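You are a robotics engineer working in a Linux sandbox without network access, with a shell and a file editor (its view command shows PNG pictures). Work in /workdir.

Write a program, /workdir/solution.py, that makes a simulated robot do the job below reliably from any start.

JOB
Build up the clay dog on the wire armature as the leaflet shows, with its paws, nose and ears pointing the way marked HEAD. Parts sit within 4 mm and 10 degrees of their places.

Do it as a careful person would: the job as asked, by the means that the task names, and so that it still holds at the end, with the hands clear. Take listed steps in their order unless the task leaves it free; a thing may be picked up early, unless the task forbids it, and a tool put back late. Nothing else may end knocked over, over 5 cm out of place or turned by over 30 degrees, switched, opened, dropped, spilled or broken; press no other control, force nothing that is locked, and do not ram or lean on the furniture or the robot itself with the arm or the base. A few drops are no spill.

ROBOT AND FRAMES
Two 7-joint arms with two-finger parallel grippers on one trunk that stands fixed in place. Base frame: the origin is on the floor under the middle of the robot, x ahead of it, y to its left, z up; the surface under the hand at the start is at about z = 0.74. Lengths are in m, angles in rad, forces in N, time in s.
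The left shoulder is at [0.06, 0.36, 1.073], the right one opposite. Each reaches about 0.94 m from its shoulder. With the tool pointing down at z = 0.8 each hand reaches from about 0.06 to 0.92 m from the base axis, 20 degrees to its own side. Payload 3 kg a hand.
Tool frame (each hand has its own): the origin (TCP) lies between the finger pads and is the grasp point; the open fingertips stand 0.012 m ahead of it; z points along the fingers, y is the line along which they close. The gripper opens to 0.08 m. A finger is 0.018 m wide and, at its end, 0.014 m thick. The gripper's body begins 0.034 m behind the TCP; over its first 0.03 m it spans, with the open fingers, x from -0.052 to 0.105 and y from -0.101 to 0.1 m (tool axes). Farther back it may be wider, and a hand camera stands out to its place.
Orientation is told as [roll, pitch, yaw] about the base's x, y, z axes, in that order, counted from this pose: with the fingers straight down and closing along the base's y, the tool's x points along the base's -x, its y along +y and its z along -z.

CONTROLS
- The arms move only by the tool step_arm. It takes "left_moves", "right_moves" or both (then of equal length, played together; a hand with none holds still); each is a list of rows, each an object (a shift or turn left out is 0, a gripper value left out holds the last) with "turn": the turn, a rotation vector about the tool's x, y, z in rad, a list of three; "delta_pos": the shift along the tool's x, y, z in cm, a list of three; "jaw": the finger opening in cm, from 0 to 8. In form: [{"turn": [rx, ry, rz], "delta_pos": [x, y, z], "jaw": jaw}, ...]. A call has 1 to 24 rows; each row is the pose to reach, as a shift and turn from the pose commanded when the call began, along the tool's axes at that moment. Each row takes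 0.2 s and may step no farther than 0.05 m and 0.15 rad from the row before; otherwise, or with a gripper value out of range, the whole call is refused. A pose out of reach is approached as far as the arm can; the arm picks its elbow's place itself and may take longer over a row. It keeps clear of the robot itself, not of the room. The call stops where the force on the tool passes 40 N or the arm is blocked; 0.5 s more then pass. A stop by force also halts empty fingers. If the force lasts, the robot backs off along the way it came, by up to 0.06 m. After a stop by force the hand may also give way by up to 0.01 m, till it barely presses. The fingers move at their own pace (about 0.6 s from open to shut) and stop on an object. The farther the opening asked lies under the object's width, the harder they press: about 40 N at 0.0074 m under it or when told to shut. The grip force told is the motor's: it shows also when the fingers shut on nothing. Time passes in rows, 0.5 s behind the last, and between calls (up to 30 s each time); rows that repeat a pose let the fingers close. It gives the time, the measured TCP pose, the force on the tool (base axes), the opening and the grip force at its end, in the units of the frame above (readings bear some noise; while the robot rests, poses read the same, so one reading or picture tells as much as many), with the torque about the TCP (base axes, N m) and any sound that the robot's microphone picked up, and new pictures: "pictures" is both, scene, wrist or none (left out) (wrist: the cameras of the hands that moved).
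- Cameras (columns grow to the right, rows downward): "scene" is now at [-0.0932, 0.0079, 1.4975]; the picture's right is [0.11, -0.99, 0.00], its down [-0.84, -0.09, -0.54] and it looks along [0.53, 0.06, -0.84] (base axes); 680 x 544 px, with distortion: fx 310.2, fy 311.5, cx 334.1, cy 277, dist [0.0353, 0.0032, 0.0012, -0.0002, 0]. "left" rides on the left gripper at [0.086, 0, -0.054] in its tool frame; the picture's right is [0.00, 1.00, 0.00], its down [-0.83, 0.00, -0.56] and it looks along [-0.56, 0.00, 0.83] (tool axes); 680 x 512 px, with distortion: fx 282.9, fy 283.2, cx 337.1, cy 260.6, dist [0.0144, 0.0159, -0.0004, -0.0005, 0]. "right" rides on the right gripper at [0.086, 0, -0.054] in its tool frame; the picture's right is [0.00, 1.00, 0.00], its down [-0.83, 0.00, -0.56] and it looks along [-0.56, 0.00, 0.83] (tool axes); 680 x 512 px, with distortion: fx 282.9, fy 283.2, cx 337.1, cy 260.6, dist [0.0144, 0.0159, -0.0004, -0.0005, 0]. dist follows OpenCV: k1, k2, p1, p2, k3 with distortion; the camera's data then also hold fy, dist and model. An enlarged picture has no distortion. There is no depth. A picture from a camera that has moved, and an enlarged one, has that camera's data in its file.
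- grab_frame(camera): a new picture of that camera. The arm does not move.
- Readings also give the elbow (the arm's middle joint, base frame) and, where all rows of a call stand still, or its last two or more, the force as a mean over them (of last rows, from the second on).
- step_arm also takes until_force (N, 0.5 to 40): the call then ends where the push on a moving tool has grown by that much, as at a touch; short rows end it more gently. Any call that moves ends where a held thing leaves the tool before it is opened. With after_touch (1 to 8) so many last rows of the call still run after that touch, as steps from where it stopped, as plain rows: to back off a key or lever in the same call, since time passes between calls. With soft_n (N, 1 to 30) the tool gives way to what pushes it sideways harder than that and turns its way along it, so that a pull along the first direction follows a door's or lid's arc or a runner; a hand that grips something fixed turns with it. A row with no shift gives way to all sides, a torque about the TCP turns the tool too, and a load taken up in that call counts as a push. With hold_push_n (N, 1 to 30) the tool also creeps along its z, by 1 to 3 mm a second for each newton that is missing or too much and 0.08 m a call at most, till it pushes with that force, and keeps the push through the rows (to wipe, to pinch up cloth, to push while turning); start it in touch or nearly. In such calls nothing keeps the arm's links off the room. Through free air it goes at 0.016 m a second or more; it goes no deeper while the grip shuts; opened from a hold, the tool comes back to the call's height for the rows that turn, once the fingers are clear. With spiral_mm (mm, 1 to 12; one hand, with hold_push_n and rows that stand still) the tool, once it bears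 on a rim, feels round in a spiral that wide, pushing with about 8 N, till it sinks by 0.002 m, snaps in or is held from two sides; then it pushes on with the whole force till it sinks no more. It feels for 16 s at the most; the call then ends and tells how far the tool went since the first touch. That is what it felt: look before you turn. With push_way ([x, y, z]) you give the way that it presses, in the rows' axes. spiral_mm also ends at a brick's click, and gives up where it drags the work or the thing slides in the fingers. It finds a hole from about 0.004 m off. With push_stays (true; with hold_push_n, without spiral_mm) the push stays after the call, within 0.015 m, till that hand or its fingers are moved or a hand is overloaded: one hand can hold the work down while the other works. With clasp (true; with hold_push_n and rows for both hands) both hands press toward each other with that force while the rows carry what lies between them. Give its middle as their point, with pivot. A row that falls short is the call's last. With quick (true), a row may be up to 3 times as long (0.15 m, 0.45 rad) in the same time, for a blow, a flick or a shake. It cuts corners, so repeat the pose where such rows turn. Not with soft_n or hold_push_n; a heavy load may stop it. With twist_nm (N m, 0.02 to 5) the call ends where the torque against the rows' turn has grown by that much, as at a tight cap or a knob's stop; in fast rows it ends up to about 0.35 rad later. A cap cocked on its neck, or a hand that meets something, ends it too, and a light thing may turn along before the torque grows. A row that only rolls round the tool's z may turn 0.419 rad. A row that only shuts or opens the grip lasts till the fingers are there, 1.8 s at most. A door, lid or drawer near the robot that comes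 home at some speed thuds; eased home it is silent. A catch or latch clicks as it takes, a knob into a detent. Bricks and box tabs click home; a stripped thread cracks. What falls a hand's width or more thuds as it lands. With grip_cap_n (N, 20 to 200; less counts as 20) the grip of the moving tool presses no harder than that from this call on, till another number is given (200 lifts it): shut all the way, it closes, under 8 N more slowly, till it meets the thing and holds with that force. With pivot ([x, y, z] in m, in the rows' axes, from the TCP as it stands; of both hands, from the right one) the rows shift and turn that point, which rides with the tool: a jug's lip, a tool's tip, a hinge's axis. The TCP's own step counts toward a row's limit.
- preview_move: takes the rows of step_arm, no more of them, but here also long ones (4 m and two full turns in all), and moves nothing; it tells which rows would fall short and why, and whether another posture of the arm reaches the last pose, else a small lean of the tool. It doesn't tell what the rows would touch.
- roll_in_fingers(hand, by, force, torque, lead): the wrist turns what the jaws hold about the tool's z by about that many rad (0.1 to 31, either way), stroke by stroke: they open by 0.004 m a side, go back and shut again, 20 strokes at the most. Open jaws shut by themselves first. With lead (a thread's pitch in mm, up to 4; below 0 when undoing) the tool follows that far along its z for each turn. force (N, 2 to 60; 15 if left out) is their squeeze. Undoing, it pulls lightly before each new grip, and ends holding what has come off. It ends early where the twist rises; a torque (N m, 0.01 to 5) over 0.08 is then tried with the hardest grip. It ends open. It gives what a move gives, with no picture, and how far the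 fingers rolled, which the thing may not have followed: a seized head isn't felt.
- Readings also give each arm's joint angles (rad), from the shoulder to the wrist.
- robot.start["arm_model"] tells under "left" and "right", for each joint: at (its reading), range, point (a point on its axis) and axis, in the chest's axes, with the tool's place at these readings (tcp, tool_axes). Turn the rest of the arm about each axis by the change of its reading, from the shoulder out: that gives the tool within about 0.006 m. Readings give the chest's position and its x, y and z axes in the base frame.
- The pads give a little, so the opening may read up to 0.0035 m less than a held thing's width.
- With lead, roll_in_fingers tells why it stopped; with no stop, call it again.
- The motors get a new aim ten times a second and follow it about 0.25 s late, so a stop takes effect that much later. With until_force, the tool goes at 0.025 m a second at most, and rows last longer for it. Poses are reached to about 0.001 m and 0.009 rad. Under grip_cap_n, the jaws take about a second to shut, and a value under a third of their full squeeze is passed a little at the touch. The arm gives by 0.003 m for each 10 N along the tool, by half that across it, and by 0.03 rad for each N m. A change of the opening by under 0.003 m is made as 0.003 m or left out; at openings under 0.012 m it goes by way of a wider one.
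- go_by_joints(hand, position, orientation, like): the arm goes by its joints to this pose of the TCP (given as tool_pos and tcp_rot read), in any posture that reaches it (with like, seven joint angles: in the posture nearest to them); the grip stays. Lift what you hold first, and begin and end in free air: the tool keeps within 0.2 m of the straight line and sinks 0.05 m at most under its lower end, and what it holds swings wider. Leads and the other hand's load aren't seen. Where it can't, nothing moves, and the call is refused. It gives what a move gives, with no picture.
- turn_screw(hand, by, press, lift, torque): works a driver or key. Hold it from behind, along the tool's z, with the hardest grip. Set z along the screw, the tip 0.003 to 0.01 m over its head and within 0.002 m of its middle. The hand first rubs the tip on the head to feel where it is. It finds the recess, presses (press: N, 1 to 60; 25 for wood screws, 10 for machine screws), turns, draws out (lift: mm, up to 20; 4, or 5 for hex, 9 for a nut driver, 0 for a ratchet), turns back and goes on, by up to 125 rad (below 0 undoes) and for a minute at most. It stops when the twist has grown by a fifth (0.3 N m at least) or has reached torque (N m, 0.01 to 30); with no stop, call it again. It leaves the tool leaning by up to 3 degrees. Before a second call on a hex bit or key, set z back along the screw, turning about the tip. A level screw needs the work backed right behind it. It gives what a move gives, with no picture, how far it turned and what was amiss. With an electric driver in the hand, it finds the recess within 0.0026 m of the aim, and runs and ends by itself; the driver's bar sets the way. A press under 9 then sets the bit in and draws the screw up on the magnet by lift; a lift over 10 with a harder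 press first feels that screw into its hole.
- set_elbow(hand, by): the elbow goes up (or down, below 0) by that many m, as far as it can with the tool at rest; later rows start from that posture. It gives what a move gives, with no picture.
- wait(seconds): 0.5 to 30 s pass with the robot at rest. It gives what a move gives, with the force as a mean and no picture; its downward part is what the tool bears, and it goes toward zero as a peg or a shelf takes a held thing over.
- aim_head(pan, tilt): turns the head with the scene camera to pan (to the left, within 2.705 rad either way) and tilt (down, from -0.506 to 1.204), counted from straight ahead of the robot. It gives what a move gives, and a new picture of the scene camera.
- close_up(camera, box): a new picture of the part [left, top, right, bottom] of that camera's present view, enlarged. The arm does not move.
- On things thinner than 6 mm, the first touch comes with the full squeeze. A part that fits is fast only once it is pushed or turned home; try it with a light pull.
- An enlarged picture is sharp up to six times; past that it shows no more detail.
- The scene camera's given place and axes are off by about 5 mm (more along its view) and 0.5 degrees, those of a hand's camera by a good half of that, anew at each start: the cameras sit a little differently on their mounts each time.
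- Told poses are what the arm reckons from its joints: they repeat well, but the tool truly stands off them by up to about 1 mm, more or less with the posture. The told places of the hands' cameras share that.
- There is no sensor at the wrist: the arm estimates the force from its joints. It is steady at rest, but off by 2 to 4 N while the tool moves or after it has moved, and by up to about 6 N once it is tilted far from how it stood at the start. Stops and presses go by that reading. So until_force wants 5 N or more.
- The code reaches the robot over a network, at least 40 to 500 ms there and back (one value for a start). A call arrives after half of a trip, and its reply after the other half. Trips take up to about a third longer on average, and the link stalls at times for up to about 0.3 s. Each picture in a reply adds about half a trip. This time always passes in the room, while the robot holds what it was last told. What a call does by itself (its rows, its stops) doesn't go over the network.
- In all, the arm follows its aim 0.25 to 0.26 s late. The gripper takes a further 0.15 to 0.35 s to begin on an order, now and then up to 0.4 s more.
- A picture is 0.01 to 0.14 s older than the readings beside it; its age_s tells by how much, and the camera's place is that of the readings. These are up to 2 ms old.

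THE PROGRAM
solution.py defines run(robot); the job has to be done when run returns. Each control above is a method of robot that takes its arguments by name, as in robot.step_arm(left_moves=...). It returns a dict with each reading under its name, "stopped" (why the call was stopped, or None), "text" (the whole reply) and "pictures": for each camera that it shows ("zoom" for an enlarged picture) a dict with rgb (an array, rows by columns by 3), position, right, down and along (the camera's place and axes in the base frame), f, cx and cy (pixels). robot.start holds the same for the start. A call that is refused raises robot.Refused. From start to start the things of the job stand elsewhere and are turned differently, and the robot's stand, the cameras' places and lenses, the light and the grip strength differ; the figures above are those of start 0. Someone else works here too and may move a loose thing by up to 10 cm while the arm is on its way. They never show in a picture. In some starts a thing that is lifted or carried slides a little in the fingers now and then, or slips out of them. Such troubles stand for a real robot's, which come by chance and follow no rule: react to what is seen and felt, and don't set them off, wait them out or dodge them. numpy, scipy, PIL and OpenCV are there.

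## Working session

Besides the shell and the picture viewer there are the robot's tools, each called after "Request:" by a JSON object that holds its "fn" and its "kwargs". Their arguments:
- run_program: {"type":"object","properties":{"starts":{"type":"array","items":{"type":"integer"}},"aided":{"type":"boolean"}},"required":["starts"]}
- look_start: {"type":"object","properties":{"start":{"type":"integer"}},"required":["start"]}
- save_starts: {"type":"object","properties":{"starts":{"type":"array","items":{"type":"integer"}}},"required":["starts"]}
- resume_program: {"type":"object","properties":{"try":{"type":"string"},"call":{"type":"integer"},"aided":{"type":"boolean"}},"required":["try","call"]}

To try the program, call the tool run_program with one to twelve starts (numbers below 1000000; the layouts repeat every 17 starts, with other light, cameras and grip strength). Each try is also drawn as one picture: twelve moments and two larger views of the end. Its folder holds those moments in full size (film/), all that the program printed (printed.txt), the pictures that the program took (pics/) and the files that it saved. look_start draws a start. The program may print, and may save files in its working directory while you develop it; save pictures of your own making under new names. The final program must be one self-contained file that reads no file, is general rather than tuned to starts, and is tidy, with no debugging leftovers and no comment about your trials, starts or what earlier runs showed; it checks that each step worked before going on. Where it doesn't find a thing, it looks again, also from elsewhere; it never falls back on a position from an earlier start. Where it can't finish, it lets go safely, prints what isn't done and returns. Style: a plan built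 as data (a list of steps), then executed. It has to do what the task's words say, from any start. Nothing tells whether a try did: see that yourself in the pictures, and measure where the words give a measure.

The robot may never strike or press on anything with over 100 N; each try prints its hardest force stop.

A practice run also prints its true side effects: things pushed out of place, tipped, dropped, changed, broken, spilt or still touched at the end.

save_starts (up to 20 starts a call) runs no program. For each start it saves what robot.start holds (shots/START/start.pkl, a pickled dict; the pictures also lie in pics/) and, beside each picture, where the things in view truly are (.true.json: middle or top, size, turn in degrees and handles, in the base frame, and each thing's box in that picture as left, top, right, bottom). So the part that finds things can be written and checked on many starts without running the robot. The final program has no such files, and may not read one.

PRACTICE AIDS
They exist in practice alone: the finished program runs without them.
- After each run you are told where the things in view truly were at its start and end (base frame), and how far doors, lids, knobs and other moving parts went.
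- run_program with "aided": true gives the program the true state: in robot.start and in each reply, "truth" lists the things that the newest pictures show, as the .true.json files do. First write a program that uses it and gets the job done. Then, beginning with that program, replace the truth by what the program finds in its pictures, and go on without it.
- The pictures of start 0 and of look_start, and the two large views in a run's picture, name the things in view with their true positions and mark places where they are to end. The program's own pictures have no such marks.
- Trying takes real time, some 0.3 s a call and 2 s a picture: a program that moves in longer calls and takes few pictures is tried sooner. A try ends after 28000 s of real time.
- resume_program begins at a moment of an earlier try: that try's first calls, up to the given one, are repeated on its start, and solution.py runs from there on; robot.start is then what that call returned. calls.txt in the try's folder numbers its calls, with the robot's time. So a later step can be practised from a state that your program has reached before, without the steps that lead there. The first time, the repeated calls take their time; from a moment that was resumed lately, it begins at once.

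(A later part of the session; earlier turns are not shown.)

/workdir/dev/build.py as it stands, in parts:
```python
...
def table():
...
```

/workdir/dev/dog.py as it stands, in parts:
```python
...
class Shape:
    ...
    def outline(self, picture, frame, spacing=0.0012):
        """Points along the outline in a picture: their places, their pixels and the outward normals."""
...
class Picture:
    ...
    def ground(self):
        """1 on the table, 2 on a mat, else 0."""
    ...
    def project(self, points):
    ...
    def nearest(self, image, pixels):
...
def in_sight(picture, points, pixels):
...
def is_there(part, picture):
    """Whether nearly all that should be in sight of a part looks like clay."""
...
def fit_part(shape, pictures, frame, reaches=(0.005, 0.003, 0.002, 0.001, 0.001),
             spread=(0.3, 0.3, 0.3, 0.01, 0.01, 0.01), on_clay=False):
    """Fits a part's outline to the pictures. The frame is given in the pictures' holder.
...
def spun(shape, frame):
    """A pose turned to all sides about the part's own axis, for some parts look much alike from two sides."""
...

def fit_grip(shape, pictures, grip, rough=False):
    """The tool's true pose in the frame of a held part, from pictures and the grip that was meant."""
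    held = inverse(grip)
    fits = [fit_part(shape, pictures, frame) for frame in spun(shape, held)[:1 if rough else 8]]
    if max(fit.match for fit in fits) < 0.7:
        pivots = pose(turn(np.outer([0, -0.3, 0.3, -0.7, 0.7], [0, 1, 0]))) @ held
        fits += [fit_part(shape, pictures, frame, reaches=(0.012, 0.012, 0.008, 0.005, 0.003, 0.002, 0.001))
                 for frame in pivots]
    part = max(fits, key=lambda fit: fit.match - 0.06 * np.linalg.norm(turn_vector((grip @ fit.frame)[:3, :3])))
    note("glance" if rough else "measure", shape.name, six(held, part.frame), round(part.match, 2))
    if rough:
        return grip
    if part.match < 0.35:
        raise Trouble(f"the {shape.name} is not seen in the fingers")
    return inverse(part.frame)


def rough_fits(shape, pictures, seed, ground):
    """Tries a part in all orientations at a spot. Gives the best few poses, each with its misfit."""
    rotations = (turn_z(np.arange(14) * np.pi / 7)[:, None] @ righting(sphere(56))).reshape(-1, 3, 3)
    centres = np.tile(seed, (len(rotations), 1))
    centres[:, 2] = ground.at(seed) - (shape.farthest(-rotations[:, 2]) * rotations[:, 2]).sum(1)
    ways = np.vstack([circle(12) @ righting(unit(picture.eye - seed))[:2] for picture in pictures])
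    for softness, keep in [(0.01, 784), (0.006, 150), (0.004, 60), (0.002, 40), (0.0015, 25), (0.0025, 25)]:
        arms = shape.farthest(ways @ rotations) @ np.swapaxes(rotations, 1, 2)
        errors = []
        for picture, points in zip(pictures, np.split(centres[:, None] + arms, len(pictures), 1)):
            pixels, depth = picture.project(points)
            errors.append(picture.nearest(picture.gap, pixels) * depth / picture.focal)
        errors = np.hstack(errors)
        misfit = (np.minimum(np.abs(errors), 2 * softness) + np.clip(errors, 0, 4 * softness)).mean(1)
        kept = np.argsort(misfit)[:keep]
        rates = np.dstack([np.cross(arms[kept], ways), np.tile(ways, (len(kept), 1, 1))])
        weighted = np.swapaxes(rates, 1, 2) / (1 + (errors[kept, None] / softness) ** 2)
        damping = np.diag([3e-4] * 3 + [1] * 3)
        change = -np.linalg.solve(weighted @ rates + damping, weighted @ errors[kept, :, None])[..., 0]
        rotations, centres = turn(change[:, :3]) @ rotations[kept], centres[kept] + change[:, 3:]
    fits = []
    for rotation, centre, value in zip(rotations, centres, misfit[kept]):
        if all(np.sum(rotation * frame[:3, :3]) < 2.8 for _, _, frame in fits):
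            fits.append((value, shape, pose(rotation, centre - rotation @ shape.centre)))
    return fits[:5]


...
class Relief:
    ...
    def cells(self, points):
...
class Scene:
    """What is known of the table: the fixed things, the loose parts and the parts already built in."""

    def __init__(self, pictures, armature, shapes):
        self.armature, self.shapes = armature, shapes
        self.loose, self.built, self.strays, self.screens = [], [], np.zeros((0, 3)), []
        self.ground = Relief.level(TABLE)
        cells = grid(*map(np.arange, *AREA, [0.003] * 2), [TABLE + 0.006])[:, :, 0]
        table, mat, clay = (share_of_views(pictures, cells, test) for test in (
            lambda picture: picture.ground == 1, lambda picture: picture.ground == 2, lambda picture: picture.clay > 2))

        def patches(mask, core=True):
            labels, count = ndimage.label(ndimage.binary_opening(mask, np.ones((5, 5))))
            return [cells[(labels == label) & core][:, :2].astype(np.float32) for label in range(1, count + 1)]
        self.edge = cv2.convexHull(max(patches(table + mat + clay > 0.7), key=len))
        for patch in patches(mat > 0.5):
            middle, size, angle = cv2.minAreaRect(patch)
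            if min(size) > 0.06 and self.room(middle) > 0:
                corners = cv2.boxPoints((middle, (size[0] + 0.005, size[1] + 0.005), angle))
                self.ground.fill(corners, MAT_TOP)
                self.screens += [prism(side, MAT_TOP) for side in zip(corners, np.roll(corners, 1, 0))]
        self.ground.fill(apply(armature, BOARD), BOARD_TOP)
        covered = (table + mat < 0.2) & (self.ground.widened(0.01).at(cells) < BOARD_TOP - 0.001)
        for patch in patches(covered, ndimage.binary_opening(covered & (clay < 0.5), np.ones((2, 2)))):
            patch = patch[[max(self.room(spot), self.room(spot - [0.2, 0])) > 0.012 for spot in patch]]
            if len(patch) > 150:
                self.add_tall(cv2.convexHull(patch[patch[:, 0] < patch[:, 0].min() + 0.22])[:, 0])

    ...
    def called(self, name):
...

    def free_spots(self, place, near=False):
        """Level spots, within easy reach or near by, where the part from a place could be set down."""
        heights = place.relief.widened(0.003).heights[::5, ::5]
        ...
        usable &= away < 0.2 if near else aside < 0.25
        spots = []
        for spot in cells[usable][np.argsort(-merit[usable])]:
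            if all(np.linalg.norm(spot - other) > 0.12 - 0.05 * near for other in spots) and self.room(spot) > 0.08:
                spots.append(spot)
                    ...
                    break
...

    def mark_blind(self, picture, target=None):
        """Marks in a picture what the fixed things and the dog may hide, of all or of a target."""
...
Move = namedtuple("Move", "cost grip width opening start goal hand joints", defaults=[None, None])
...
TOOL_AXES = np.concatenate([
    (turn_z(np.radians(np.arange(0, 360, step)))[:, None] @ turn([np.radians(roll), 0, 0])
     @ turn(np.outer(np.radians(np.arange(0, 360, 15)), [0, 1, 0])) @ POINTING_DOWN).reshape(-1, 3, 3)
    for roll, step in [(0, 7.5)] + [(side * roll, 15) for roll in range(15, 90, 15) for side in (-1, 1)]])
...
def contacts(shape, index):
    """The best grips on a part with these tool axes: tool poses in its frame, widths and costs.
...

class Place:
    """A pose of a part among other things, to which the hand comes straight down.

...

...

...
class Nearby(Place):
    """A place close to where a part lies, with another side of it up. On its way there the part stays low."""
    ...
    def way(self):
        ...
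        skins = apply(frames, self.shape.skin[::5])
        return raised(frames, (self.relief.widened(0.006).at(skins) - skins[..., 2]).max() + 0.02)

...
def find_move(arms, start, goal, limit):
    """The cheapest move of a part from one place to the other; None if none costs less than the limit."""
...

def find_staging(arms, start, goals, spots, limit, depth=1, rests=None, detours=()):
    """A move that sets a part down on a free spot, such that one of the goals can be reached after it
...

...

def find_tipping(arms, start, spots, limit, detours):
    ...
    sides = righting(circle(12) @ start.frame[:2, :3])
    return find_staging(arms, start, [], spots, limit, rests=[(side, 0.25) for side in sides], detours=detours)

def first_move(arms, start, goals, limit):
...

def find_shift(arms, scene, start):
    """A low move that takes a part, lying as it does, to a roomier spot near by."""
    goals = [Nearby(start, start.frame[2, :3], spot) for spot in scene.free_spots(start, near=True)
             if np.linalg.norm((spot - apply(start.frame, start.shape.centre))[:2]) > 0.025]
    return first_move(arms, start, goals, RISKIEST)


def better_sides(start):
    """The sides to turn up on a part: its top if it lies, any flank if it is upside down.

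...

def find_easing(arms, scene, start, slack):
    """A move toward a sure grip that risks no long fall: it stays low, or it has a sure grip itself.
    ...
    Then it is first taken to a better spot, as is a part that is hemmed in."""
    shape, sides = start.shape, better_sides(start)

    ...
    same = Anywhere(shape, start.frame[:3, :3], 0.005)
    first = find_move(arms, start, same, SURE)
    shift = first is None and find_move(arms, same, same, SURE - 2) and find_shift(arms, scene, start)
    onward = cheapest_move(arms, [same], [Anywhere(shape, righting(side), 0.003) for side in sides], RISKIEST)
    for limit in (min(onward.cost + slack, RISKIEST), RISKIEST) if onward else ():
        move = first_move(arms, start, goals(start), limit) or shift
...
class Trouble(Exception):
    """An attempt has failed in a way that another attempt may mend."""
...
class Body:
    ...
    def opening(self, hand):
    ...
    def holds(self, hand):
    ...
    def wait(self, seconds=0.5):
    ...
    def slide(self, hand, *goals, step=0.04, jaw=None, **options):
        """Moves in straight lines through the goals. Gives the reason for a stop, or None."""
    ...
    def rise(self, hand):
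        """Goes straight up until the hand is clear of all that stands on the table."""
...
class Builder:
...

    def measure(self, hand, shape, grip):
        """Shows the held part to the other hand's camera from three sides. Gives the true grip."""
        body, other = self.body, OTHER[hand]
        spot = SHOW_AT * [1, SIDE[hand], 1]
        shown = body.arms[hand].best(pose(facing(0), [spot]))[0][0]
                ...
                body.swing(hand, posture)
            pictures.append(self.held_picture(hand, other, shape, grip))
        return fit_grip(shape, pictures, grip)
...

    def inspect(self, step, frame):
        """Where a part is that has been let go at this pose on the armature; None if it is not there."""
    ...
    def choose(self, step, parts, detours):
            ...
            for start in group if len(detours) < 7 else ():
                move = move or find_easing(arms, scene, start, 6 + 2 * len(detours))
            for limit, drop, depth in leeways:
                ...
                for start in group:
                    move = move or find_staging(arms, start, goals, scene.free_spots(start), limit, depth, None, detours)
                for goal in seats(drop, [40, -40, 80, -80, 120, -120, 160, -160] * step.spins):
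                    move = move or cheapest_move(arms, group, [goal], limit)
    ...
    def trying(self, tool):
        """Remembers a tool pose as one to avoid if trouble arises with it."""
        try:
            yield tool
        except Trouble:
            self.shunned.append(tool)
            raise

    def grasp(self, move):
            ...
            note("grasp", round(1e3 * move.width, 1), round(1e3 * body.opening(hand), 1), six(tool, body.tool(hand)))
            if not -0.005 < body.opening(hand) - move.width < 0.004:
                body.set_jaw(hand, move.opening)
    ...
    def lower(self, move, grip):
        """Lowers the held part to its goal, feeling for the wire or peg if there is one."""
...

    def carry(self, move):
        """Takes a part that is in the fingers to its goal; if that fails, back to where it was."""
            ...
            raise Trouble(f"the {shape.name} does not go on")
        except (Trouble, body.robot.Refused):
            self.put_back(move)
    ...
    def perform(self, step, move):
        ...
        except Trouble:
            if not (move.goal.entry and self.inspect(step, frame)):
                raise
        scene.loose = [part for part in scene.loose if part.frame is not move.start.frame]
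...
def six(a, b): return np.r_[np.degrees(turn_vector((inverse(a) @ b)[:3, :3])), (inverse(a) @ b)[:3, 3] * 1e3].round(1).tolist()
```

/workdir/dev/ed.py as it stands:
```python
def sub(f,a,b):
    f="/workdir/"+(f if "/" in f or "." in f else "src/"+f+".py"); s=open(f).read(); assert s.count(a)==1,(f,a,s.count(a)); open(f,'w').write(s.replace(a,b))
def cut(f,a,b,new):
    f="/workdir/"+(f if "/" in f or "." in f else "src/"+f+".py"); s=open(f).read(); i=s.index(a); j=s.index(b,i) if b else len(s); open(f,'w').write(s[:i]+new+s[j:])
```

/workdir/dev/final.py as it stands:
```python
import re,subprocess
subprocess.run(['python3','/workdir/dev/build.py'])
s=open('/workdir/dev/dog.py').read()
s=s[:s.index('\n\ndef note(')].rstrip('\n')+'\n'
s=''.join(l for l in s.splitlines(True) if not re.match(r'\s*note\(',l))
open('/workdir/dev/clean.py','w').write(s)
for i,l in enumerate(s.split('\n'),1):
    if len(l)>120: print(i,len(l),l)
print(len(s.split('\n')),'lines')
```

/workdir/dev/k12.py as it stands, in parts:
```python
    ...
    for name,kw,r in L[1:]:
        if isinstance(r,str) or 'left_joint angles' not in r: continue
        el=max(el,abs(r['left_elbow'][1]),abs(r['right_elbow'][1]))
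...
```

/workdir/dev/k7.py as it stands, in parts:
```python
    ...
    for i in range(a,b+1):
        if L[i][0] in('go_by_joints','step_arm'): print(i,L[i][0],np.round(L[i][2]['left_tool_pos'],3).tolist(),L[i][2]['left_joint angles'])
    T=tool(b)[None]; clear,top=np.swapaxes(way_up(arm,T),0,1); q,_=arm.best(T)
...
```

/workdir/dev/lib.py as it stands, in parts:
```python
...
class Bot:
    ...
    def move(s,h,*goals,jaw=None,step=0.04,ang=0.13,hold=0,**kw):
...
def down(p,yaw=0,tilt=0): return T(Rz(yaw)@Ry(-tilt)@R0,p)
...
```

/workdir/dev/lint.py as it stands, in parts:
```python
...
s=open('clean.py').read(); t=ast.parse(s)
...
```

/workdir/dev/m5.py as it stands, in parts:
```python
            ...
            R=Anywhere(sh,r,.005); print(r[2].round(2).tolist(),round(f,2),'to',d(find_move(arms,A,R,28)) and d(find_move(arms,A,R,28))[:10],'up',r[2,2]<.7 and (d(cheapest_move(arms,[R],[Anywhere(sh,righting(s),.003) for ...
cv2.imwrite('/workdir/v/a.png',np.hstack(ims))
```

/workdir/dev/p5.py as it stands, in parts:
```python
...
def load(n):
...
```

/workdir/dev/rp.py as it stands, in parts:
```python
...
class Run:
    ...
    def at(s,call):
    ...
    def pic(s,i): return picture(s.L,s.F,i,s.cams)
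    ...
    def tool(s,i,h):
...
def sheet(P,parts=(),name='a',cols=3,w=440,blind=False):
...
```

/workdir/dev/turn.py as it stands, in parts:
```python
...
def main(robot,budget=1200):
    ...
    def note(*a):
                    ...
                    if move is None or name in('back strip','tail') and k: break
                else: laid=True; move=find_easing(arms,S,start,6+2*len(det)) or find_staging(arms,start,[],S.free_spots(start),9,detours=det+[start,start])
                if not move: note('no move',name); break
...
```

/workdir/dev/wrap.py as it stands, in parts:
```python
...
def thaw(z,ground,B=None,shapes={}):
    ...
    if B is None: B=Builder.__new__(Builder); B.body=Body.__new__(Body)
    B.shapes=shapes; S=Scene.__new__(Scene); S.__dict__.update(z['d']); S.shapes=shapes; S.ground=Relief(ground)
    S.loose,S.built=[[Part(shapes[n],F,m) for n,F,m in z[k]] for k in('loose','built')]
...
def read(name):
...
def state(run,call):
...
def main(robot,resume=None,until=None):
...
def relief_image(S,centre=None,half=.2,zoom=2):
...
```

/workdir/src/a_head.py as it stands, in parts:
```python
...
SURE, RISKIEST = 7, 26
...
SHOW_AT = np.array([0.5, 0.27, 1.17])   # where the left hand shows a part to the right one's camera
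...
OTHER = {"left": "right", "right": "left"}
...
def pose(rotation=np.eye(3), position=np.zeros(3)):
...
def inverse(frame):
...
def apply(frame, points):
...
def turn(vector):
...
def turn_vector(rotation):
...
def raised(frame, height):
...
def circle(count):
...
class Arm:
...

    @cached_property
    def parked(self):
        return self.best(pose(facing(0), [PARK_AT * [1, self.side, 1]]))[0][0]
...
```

```bash
cd /workdir/dev; export OMP_NUM_THREADS=1 OPENBLAS_NUM_THREADS=1; cat > n5.py <<'EOF'
from rp import *
import pickle,os
bad=[]; A=[]
for d in sorted(glob.glob('/workdir/runs/01[78]_start*')+glob.glob('/workdir/runs/025_start*'))[int(sys.argv[1])::2]:
    try: R=Run(d)
    except AssertionError: continue
    z=wrap.read(d+'/states.pkl'); g=np.load(d+'/ground.npz')['g']
    lines=[l.rstrip().split(' ',3) for l in open(d+'/log.txt') if l[0].isdigit()]; lines=[l for l in lines if len(l)==4]
    for k,l in enumerate(lines):
        if not l[3].startswith('grasp') or not lines[k-1][3].startswith('move'): continue
        mv=lines[k-1][3]; name=re.match(r'move (.*?) (seat|stage) ',mv)[1]; h={'l':'left','r':'right'}[re.search(r' ([lr]) w\d',mv)[1]]; ng=int(l[0])
        n=max(i for i in R.F if i<ng); st=[s for s in z if s[0]<ng][-1]; nx=[s for s in z if s[0]<ng and s[0]==int(lines[k-1][0])]
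        B=wrap.thaw(st[2],g); R.cams=st[2]['cams']; xy=np.array(re.search(r'\((\S+) (\S+)\)',mv).groups(),float)
        c=[p for p in B.scene.called(name) if np.linalg.norm(p.frame[:2,3]-xy)<.002]
        if not c: continue
        p=R.pic(n); p.screen=(R.tool(n-1,h),R.L[n-1][2][h+'_grip_width']); B.scene.mark_blind(p); part=c[0]
        pts=apply(part.frame,part.shape.skin-.002*part.shape.normals); px=p.project(pts)[0]; clay=p.nearest(p.clay,px[in_sight(p,pts,px)]); a=l[3].split()
        A.append((clay<0).mean() if len(clay) else 0)
        if not is_there(part,p) or A[-1]>.08: print(d[-7:],n,name,len(clay),len(pts),'%.2f'%A[-1],'d%.1f'%(float(a[2])-float(a[1]))); bad.append(p)
print(len(A),np.percentile(A,[50,90,99]))
if bad: sheet(bad[:8],name='b'+sys.argv[1],cols=4,w=300)
EOF
(python3 n5.py 0 > n5_0.txt 2>&1 &) ; python3 n5.py 1; sleep 5; cat n5_0.txt
```

```text
tart169 1273 neck 3786 3958 1.00 d-33.0
tart181 1232 head 3736 3758 0.42 d-36.1
244 [0. 0. 0.]
243 [0. 0. 0.]
```

```bash
cd /workdir/dev; export OMP_NUM_THREADS=1 OPENBLAS_NUM_THREADS=1; cat > e3.py <<'EOF'
from ed import *
cut('e_fit','def fit_grip','def rough_fits','''def fit_held(shape, pictures, grip, frames):
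    """Fits a held part in the tool's frame, beginning with these poses. It may have swung between the pads."""
    fits = [fit_part(shape, pictures, frame) for frame in frames]
    if max(fit.match for fit in fits) < 0.7:
        pivots = pose(turn(np.outer([0, -0.3, 0.3, -0.7, 0.7], [0, 1, 0]))) @ inverse(grip)
        fits += [fit_part(shape, pictures, frame, reaches=(0.012, 0.012, 0.008, 0.005, 0.003, 0.002, 0.001))
                 for frame in pivots]
    return max(fits, key=lambda fit: fit.match - 0.06 * np.linalg.norm(turn_vector((grip @ fit.frame)[:3, :3])))


''')
cut('p_build','    def measure','        spot = SHOW_AT','''    def measure(self, move, grip):
        """Shows the held part to the other hand's camera from three sides. Gives the true grip."""
        body, hand, other, shape = self.body, move.hand, OTHER[move.hand], move.start.shape
''')
cut('p_build','''            pictures.append(self.held_picture(hand, other''','    def inspect','''            pictures.append(self.held_picture(move, grip, other))
        part = fit_held(shape, pictures, grip, spun(shape, inverse(grip)))
        note("measure", shape.name, six(inverse(grip), part.frame), round(part.match, 2))
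        if part.match < 0.35:
            raise Trouble(f"the {shape.name} is not seen in the fingers")
        return inverse(part.frame)

    def glance(self, move):
        """The true grip as the holding hand's own camera shows it; None if the part is not made out."""
        picture = self.held_picture(move, move.grip, move.hand)
        part = fit_held(move.start.shape, [picture], move.grip, [inverse(move.grip)])
        note("glance", part.shape.name, six(inverse(move.grip), part.frame), round(part.match, 2))
        return inverse(part.frame) if part.match > 0.25 else None

    def held_picture(self, move, grip, camera):
        """A picture of the held part, taken with the camera of either hand."""
        body, hand, shape = self.body, move.hand, move.start.shape
        body.wait()
        if not body.holds(hand):
            raise Trouble(f"the {shape.name} slipped")
        tool = body.tool(hand)
        picture = body.picture(camera, apply(tool @ inverse(grip), shape.centre), shape.radius + 0.015, camera == hand)
        picture.holder, picture.screen = tool, (tool, body.opening(hand))
        return picture

''')
sub('k_plan','class Place:','''def loosened(move, grip):
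    """Whether a held part has twisted, or has slid to where the pads no longer hold it surely."""
    axes, change = move.grip[:3, :3], inverse(move.grip) @ grip
    points, _, costs = contacts(move.start.shape, int((TOOL_AXES * axes).sum((1, 2)).argmax()))
    near = np.linalg.norm((points - grip[:3, 3]) @ axes[:, ::2], axis=1) < 0.0022
    slid = np.linalg.norm(change[[0, 2], 3]) > 0.0025 and not (costs[near] < SURE).any()
    return slid or np.linalg.norm(turn_vector(change[:3, :3])) > 0.35


class Place:''')
sub('k_plan','''    @cached_property
    def own(self):''','''    @property
    def choosy(self):
        """Whether so few attempts have failed here that a doubtful grip is still worth taking anew."""
        return len(self.shunned) < 3

    @cached_property
    def own(self):''')
sub('k_plan','''- skins[..., 2]).max() + 0.02)''','''- skins[..., 2]).max() + 0.025)''')
cut('k_plan','def find_shift','def better_sides','''def find_shift(arms, scene, start):
    """A low move that takes a part to a roomier spot near by, if it can rest there much as it does."""
    shape, up = start.shape, start.frame[2, :3]
    goals = [Nearby(start, up, spot) for spot in scene.free_spots(start, near=True)
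             if np.linalg.norm((spot - apply(start.frame, shape.centre))[:2]) > 0.025]
    return first_move(arms, start, goals, RISKIEST) if any(rest[2] @ up > 0.9 for rest, _ in shape.rests) else None


''')
cut('k_plan','def find_easing','    shape, sides','''def find_easing(arms, scene, start, tries):
    """A move toward a sure grip that risks no long fall: it stays low, or it has a sure grip itself.

    A part is turned over where it lies, unless that costs far more than on a bare table. Then it is first
    taken to a better spot, as is a part that is hemmed in. With each try, less will do."""
''')
sub('k_plan','''    first = find_move(arms, start, same, SURE)
    shift = first is None and find_move(arms, same, same, SURE - 2) and find_shift(arms, scene, start)
''','''    first = find_move(arms, start, same, SURE + tries)
    shift = None if first else find_shift(arms, scene, start)
''')
sub('k_plan','onward.cost + slack','onward.cost + 6 + 2 * tries')
sub('p_build','find_easing(arms, scene, start, 6 + 2 * len(detours))','find_easing(arms, scene, start, len(detours))')
sub('dev/turn.py','6+2*len(det)','len(det)')
sub('p_build','''                    move = move or find_staging(arms, start, goals, scene.free_spots(start), limit, depth, None, detours)
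''','''                    move = move or find_staging(arms, start, goals, scene.free_spots(start), limit, depth, detours)
''')
sub('k_plan','depth=1, rests=None, detours=()','depth=1, detours=(), rests=None')
sub('k_plan','limit, rests=[(side, 0.25) for side in sides], detours=detours)','limit, 1, detours, [(side, 0.25) for side in sides])')
sub('p_build','''            if not -0.005 < body.opening(hand) - move.width < 0.004:''','''            if not (-0.0025 if move.start.choosy else -0.005) < body.opening(hand) - move.width < 0.004:''')
cut('p_build','    def carry','        except (Trouble, body.robot.Refused)','''    def secure(self, move, grip):
        """Gives the grip to go on with, unless it is better to set the part back and take it anew."""
        if move.start.choosy and (grip is None or loosened(move, grip) and not isinstance(move.goal, Nearby)):
            self.shunned.append(move.start.frame @ move.grip)
            raise Trouble(f"the {move.start.shape.name} has shifted in the fingers")
        return move.grip if grip is None else grip

    def carry(self, move):
        """Takes a part that is in the fingers to its goal; if that fails, back to where it was."""
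        body, hand, low = self.body, move.hand, isinstance(move.goal, Nearby)
        try:
            body.slide(hand, raised(body.tool(hand), 0.03), step=0.015) or low or body.rise(hand)
            grip = self.secure(move, self.glance(move))
            for _ in range(3):
                if not low:
                    grip = self.secure(move, self.measure(move, grip))
                if self.lower(move, grip):
                    return
            raise Trouble(f"the {move.start.shape.name} does not go on")
''')
EOF
python3 e3.py && python3 final.py && python3 lint.py; cat > n6.py <<'EOF'
from m9 import *
n=0;E=[]
for g in G:
    sh=shapes[g['name']]; held=inverse(g['grip']); p=g['pic']
    q=fit_held(sh,[p],g['grip'],[held]); a=change(sh,g['grip'],inverse(q.frame))
    m=Move(0,g['grip'],0,0,Place(sh,np.eye(4),None),None); L=loosened(m,inverse(q.frame))
    if g['ref'] is not None: b=change(sh,g['grip'],inverse(held@pose(turn(np.radians(g['ref'][:3])),g['ref'][3:]/1e3))); E.append(a-b)
    if L or q.match<.7: print(g['run'],g['n'],g['name'],L,a,'%.2f'%q.match,'LOW' if g['ref'] is None else b)
E=np.array(E); print(E.std(0))
EOF
python3 n6.py; grep -B8 -A3 "out of reach" ../runs/025_start171/log.txt | cut -c1-220
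```

```text
2054 lines; longest 127
2041 lines
unused def run
postures {'arm'}
[]
160 280 hind paw True [ 4.7  1.3 -4.5 -2.5  1.9  0.3] 0.81 [ 3.3  0.5 -4.1 -2.1  1.   0.6]
162 204 thigh True [-6.2 35.2 30.4  6.5 -4.5  7.8] -0.11 LOW
162 239 thigh True [-28.1  18.2  18.3   2.3  -5.9  13.1] 0.12 LOW
162 447 upper foreleg False [-1.9  1.6 -0.5 -1.   1.   0.5] 0.59 [-1.7  0.2 -0.4 -0.8  0.8  0.2]
162 720 front paw False [-0.6 -0.5  3.3  0.   0.1 -0.6] 0.67 [-0.7  0.   2.1 -1.   0.2 -0.2]
172 624 ear False [-1.6  3.9  5.9 -3.3 -0.2  2.7] 0.57 [-0.  -0.9  0.2 -0.  -0.1  0.6]
172 671 neck False [-1.1 10.7  0.  -1.  -0.3  4.4] 0.60 [ 0.1 -0.7  1.9  1.6 -0.3 -0.1]
178 360 thigh False [ 1.1 -0.  -0.  -0.4  0.8  0.4] 0.62 LOW
178 617 neck False [-2.4  0.1 -1.6 -0.1 -0.5  0.6] 0.64 LOW
178 791 upper foreleg False [ 1.   0.4  0.3 -0.4  0.8 -0.4] 0.58 [ 1.  -0.2  0.4  0.6  0.   0.1]
181 199 thigh False [ 1.9 -3.1  1.1  0.2  0.7  0.9] 0.67 LOW
185 236 upper foreleg True [ -5.1  12.7 -19.1  -4.7   1.7   3.4] 0.46 LOW
185 381 upper foreleg False [-0.5  1.3 -2.  -1.8  0.   0.7] 0.43 [-0.8 -0.2 -4.6 -1.5  0.4 -0.2]
185 569 neck False [-0.1  0.6  0.3 -1.   1.2  0.1] 0.60 [-0.7  0.3  2.  -1.3 -0.1 -0.7]
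[0.7 1.8 1.8 1.  0.6 0.8]

555 941s c64 SEEN neck up 0 [664.0, 267.0, 761.0]
555 941s c67 KIND Place
555 941s c67 move neck stage 1.3 l w33 | (0.660 0.267) up  0 tilt+15 roll -0 az   9 c0.0 drop0 | (0.506 0.224) up  0 tilt+15 roll +0 az   9 c0.0 drop0
562 961s c67 grasp 33.0 32.5 [-0.1, 0.4, 0.1, -0.2, 0.2, 0.4]
566 966s c67 glance neck [0.0, 0.0, 0.0, 0.0, 0.0, 0.0] 0.0
576 983s c68 measure neck [0.0, -0.6, 0.4, -0.3, -0.2, 0.4] 0.96
585 1006s c68   STOP step_arm stopped in row 15 (left hand): the force on the tool changed by as much as was asked; the commanded pose now l 
589 1012s c68 TROUBLE the left hand did not get there: out of reach
605 1037s c69 SEEN neck up 0 [666.0, 268.0, 761.0]
621 1062s c72 SEEN back strip up 1 [649.0, -99.0, 746.0]
621 1062s c73 KIND Place
```

```bash
cd /workdir/dev; export OMP_NUM_THREADS=1 OPENBLAS_NUM_THREADS=1; cat > n7.py <<'EOF'
from m9 import *
L=wrap.read('/workdir/runs/025_start171/rec.pkl')
for i in range(577,582): print(i,L[i][0],L[i][2]['text'][:300].replace('\n',' | ') if not isinstance(L[i][2],str) else L[i][2], np.round(L[i][2]['left_joint angles'],2).tolist(),L[i][2]['left_tool_pos'])
P=[];ims=[]
for g in G:
    if (g['run'],g['n']) in [('185',236),('162',204),('172',624),('172',671),('185',381),('171',237),('162',447),('178',791)]:
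        sh=shapes[g['name']]; held=inverse(g['grip']); p=g['pic']; q=fit_held(sh,[p],g['grip'],[held]); im=p.rgb.copy()
        im[p.clay>2]=im[p.clay>2]*.7+[70,0,70]
        for F,c in((held,(255,255,0)),(q.frame,(0,255,255))):
            for u in sh.outline(p,p.holder@F,.002)[1]: cv2.circle(im,tuple(u.round().astype(int)),2,c,-1)
        ims.append(cv2.resize(im,(400,300),interpolation=cv2.INTER_AREA))
cv2.imwrite('/workdir/v/a.png',np.vstack([np.hstack(ims[:4]),np.hstack(ims[4:])])[...,::-1])
EOF
python3 n7.py
```

```text
577 go_by_joints time_s: 985.7 | left_tool_pos: [0.5005, 0.27, 1.1694] | left_tcp_rot: [-0.002, -0.002, -3.077] | left_wrist_force: [-0.1, 1.7, -0.5] | left_wrist_torque: [-0.24, -0.02, 0.03] | left_grip_width: 0.0325 | left_grip_force: 22.4 | left_joint angles: [0.173, -0.349, 0.024, 2.187, 0.007, 1.306, -2.883] | left_elbow: [0.0 [0.17, -0.35, 0.02, 2.19, 0.01, 1.31, -2.88] [0.5005, 0.27, 1.1694]
578 go_by_joints time_s: 990.9 | left_tool_pos: [0.5154, 0.2259, 1.19] | left_tcp_rot: [-0.002, 0.272, 0.149] | left_wrist_force: [-0.4, 3.0, -0.5] | left_wrist_torque: [-0.38, 0.02, 0.13] | left_grip_width: 0.0325 | left_grip_force: 22.4 | left_joint angles: [0.073, -0.11, 0.157, 1.852, 0.119, 1.651, 0.37] | left_elbow: [0.1052, 0 [0.07, -0.11, 0.16, 1.85, 0.12, 1.65, 0.37] [0.5154, 0.2259, 1.19]
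579 step_arm time_s: 993.7 | left_tool_pos: [0.5148, 0.2261, 0.8017] | left_tcp_rot: [-0.005, 0.272, 0.155] | left_wrist_force: [0.0, 3.5, 2.0] | left_wrist_torque: [-0.35, -0.01, 0.22] | left_grip_width: 0.0322 | left_grip_force: 21.3 | left_joint angles: [0.19, 0.396, 0.066, 2.293, 0.133, 0.705, 0.3] | left_elbow: [0.2529, 0. [0.19, 0.4, 0.07, 2.29, 0.13, 0.7, 0.3] [0.5148, 0.2261, 0.8017]
580 step_arm time_s: 994.7 | left_tool_pos: [0.5174, 0.226, 0.7868] | left_tcp_rot: [0.005, 0.269, 0.157] | left_wrist_force: [-1.4, 2.5, 10.2] | left_wrist_torque: [-0.08, -0.05, 0.07] | left_grip_width: 0.0322 | left_grip_force: 21.3 | left_joint angles: [0.199, 0.438, 0.061, 2.276, 0.122, 0.681, 0.309] | left_elbow: [0.264,  [0.2, 0.44, 0.06, 2.28, 0.12, 0.68, 0.31] [0.5174, 0.226, 0.7868]
581 step_arm time_s: 995.5 | left_tool_pos: [0.5172, 0.2261, 0.7869] | left_tcp_rot: [0.0, 0.27, 0.155] | left_wrist_force: [3.2, 2.0, 9.9] | left_wrist_torque: [-0.07, -0.15, 0.02] | left_grip_width: 0.0322 | left_grip_force: 21.2 | left_joint angles: [0.194, 0.438, 0.065, 2.278, 0.127, 0.679, 0.302] | left_elbow: [0.2641, 0.3 [0.19, 0.44, 0.06, 2.28, 0.13, 0.68, 0.3] [0.5172, 0.2261, 0.7869]
```

View /workdir/v/a.png

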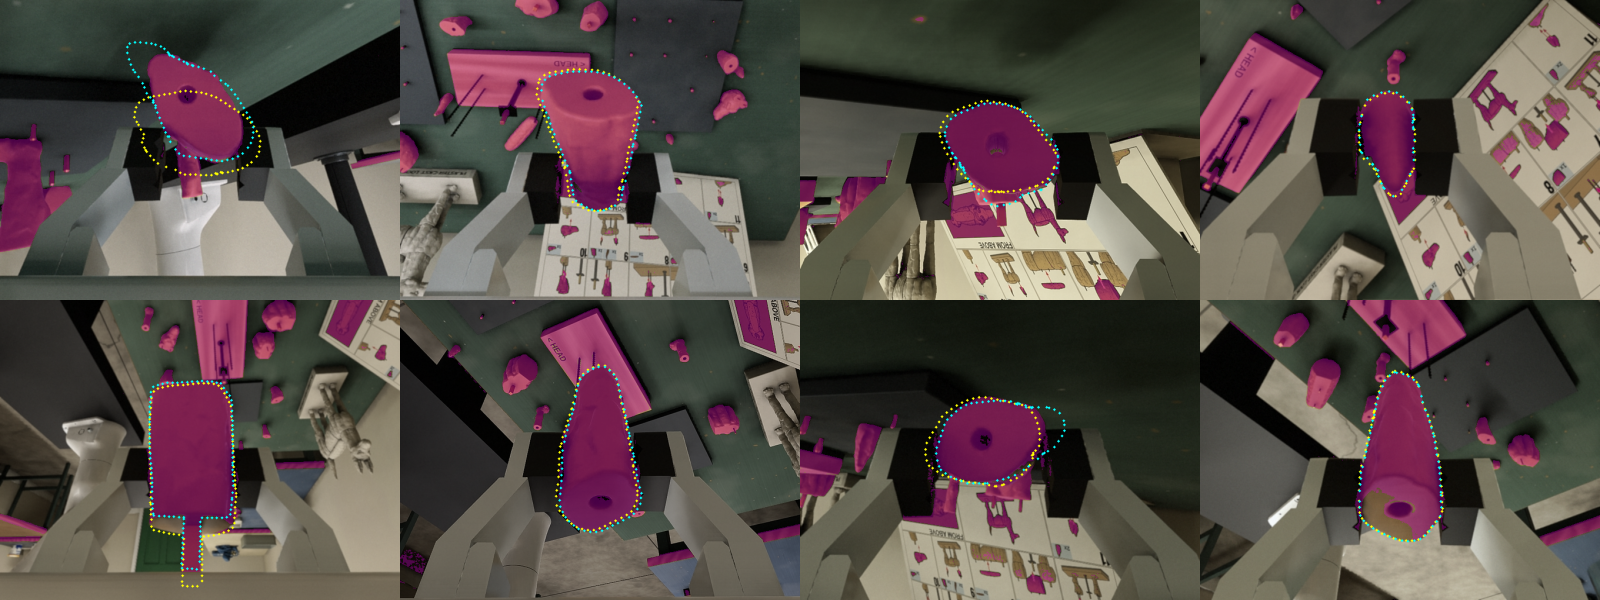

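```bash
cd /workdir/dev; export OMP_NUM_THREADS=1 OPENBLAS_NUM_THREADS=1; cat > n7.py <<'EOF'
from rp import *
d='/workdir/runs/025_start171'; R=Run(d); z,g=wrap.state(d,556); B=wrap.thaw(z[2],g); R.cams=z[2]['cams']
print(B.scene.ground.at(np.array([[.506,.224,0]])),R.L[562][2]['left_tool_pos'],[(p.shape.name,p.frame[:3,3].round(4).tolist()) for p in B.scene.called('neck')])
print(R.L[579][1]['left_moves'][-1],R.L[580][1]['left_moves'][-1])
a=wrap.relief_image(B.scene,[.506,.224],.25,1); b=cv2.imread(sorted(glob.glob(d+'/film/*'))[0]); b=cv2.resize(b,(b.shape[1]*500//b.shape[0],500))
c=cv2.resize(R.pic(566).rgb[...,::-1],(664,500)); cv2.imwrite('/workdir/v/a.png',np.hstack([a,b,c]))
EOF
python3 n7.py
```

```text
[0.8] [0.6696, 0.2682, 0.7703] [('neck', [0.6601, 0.2666, 0.7409])]
{'turn': [0.0005279582388327392, 0.0005006316161751291, -0.005702864218622149], 'delta_pos': [-10.477129672446878, 0.05627812728032089, 37.41941695724357]} {'turn': [-0.00408546607827857, 0.0005092306939295433, 7.536797633643466e-05], 'delta_pos': [-0.52899504759365, -0.040100599227685385, 1.5433499276630736]}
```

View /workdir/v/a.png

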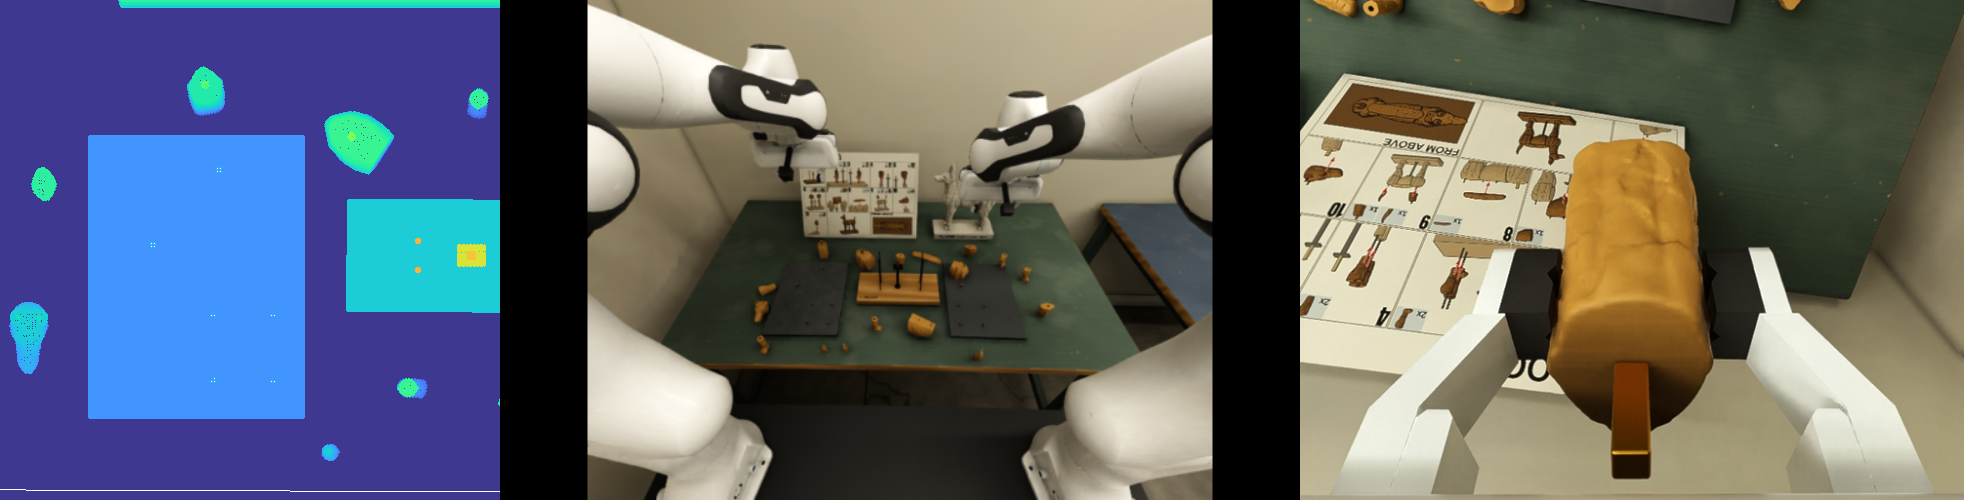

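```bash
cd /workdir/dev; export OMP_NUM_THREADS=1 OPENBLAS_NUM_THREADS=1; cat > e3.py <<'EOF'
from ed import *
sub('p_build','''        """The true grip as the holding hand's own camera shows it; None if the part is not made out."""''','''        """The grip as the holding hand's own camera shows it: as meant if in doubt, None if plainly amiss."""''')
sub('p_build','''        return inverse(part.frame) if part.match > 0.25 else None''','''        return inverse(part.frame) if part.match > 0.6 else move.grip if part.match > 0.25 else None''')
sub('f_scene','''    def free_spots(self, place, near=False):''','''    def free_spots(self, place, near=False):''')
sub('f_scene','''        spots = []
        for spot in cells[usable]''','''        for spot in self.bumpy:
            usable &= np.linalg.norm((cells - spot)[..., :2], axis=2) > 0.06
        spots = []
        for spot in cells[usable]''')
sub('f_scene','''        self.loose, self.built, self.strays, self.screens = [], [], np.zeros((0, 3)), []
''','''        self.loose, self.built, self.strays, self.screens = [], [], np.zeros((0, 3)), []
        self.bumpy = []
''')
sub('f_scene','''    """What is known of the table: the fixed things, the loose parts and the parts already built in."""''','''    """What is known of the table: the fixed things, the loose parts, the parts already built in, and the
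    bumpy spots, where a part could not be set down."""''')
sub('p_build','''            if not (move.goal.entry and self.inspect(step, frame)):
                raise''','''            if not (move.goal.entry and self.inspect(step, frame)):
                raise''')
sub('p_build','''        """Remembers a tool pose as one to avoid if trouble arises with it."""
        try:
            yield tool
        except Trouble:
            self.shunned.append(tool)
''','''        """Remembers a tool pose as one to avoid if trouble arises with it, and so the spot under it."""
        try:
            yield tool
        except Trouble:
            self.shunned.append(tool)
            self.scene.bumpy.append(tool[:3, 3])
''')
sub('f_scene','''bumpy spots, where a part could not be set down."""''','''spots where there has been trouble."""''')
import re
for f in ('f_scene','p_build'):
    p='/workdir/src/%s.py'%f; s=open(p).read().replace('bumpy','troubled'); open(p,'w').write(s)
sub('dev/wrap.py',"S.__dict__.update(z['d']);","S.troubled=[]; S.__dict__.update(z['d']);")
EOF
python3 e3.py && python3 final.py && python3 lint.py; cat > ../solution.py <<'EOF'
import sys; sys.path.insert(0,'/workdir/dev')
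import wrap
def run(robot): wrap.main(robot)
EOF
cp -r ../src ../src_026; timeout 300 python3 m3.py 0 | cut -c1-150 | head -8
```

```text
2059 lines; longest 127
2046 lines
unused def run
postures {'arm'}
[]
172 2 upper foreleg Nearby  15.5 l w30 | (0.318 0.361) up 86 tilt+33 roll +4 az   6 c0.0 drop0 | (0.380 0.220) up 86 tilt+33 roll +4 az   6 c0.0 drop0
172 2 upper foreleg Place  4.1 r w51 | (0.380 0.220) up 86 tilt+14 roll +1 az  52 c0.0 drop0 | (0.420 -0.530) up 86 tilt+14 roll +1 az -38 c0.0 drop0 
172 2 upper foreleg Nearby  13.5 r w29 | (0.420 -0.530) up 86 tilt+41 roll +6 az  67 c0.0 drop0 | (0.430 -0.506) up  3 tilt-42 roll +0 az  72 c0.0 dro
172 2 upper foreleg Place seat 3.5 r w31 | (0.315 0.008) up  0 tilt+15 roll +0 az  68 c0.0 drop0 | (0.515 0.105) up  0 tilt+15 roll +0 az   8 c1.2 dro
162 9 thigh Nearby  12.3 r w38 | (0.393 -0.489) up 86 tilt-28 roll +9 az  51 c0.0 drop0 | (0.401 -0.490) up  0 tilt+60 roll+15 az  28 c0.0 drop0 2s
162 9 thigh Place seat 3.0 l w24 | (0.441 -0.043) up  0 tilt+30 roll +0 az-128 c0.0 drop0 | (0.564 -0.018) up  0 tilt+30 roll +0 az  75 c0.0 drop0 5s
162 9 upper foreleg Place  5.7 r w22 | (0.386 0.237) up 83 tilt +7 roll -0 az   2 c0.0 drop0 | (0.493 -0.475) up 83 tilt +7 roll -0 az  47 c0.0 drop0 
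162 9 upper foreleg Nearby  16.1 r w31 | (0.493 -0.475) up 83 tilt-23 roll +7 az  46 c0.0 drop0 | (0.476 -0.493) up  3 tilt+57 roll +0 az  40 c0.0 dro
```

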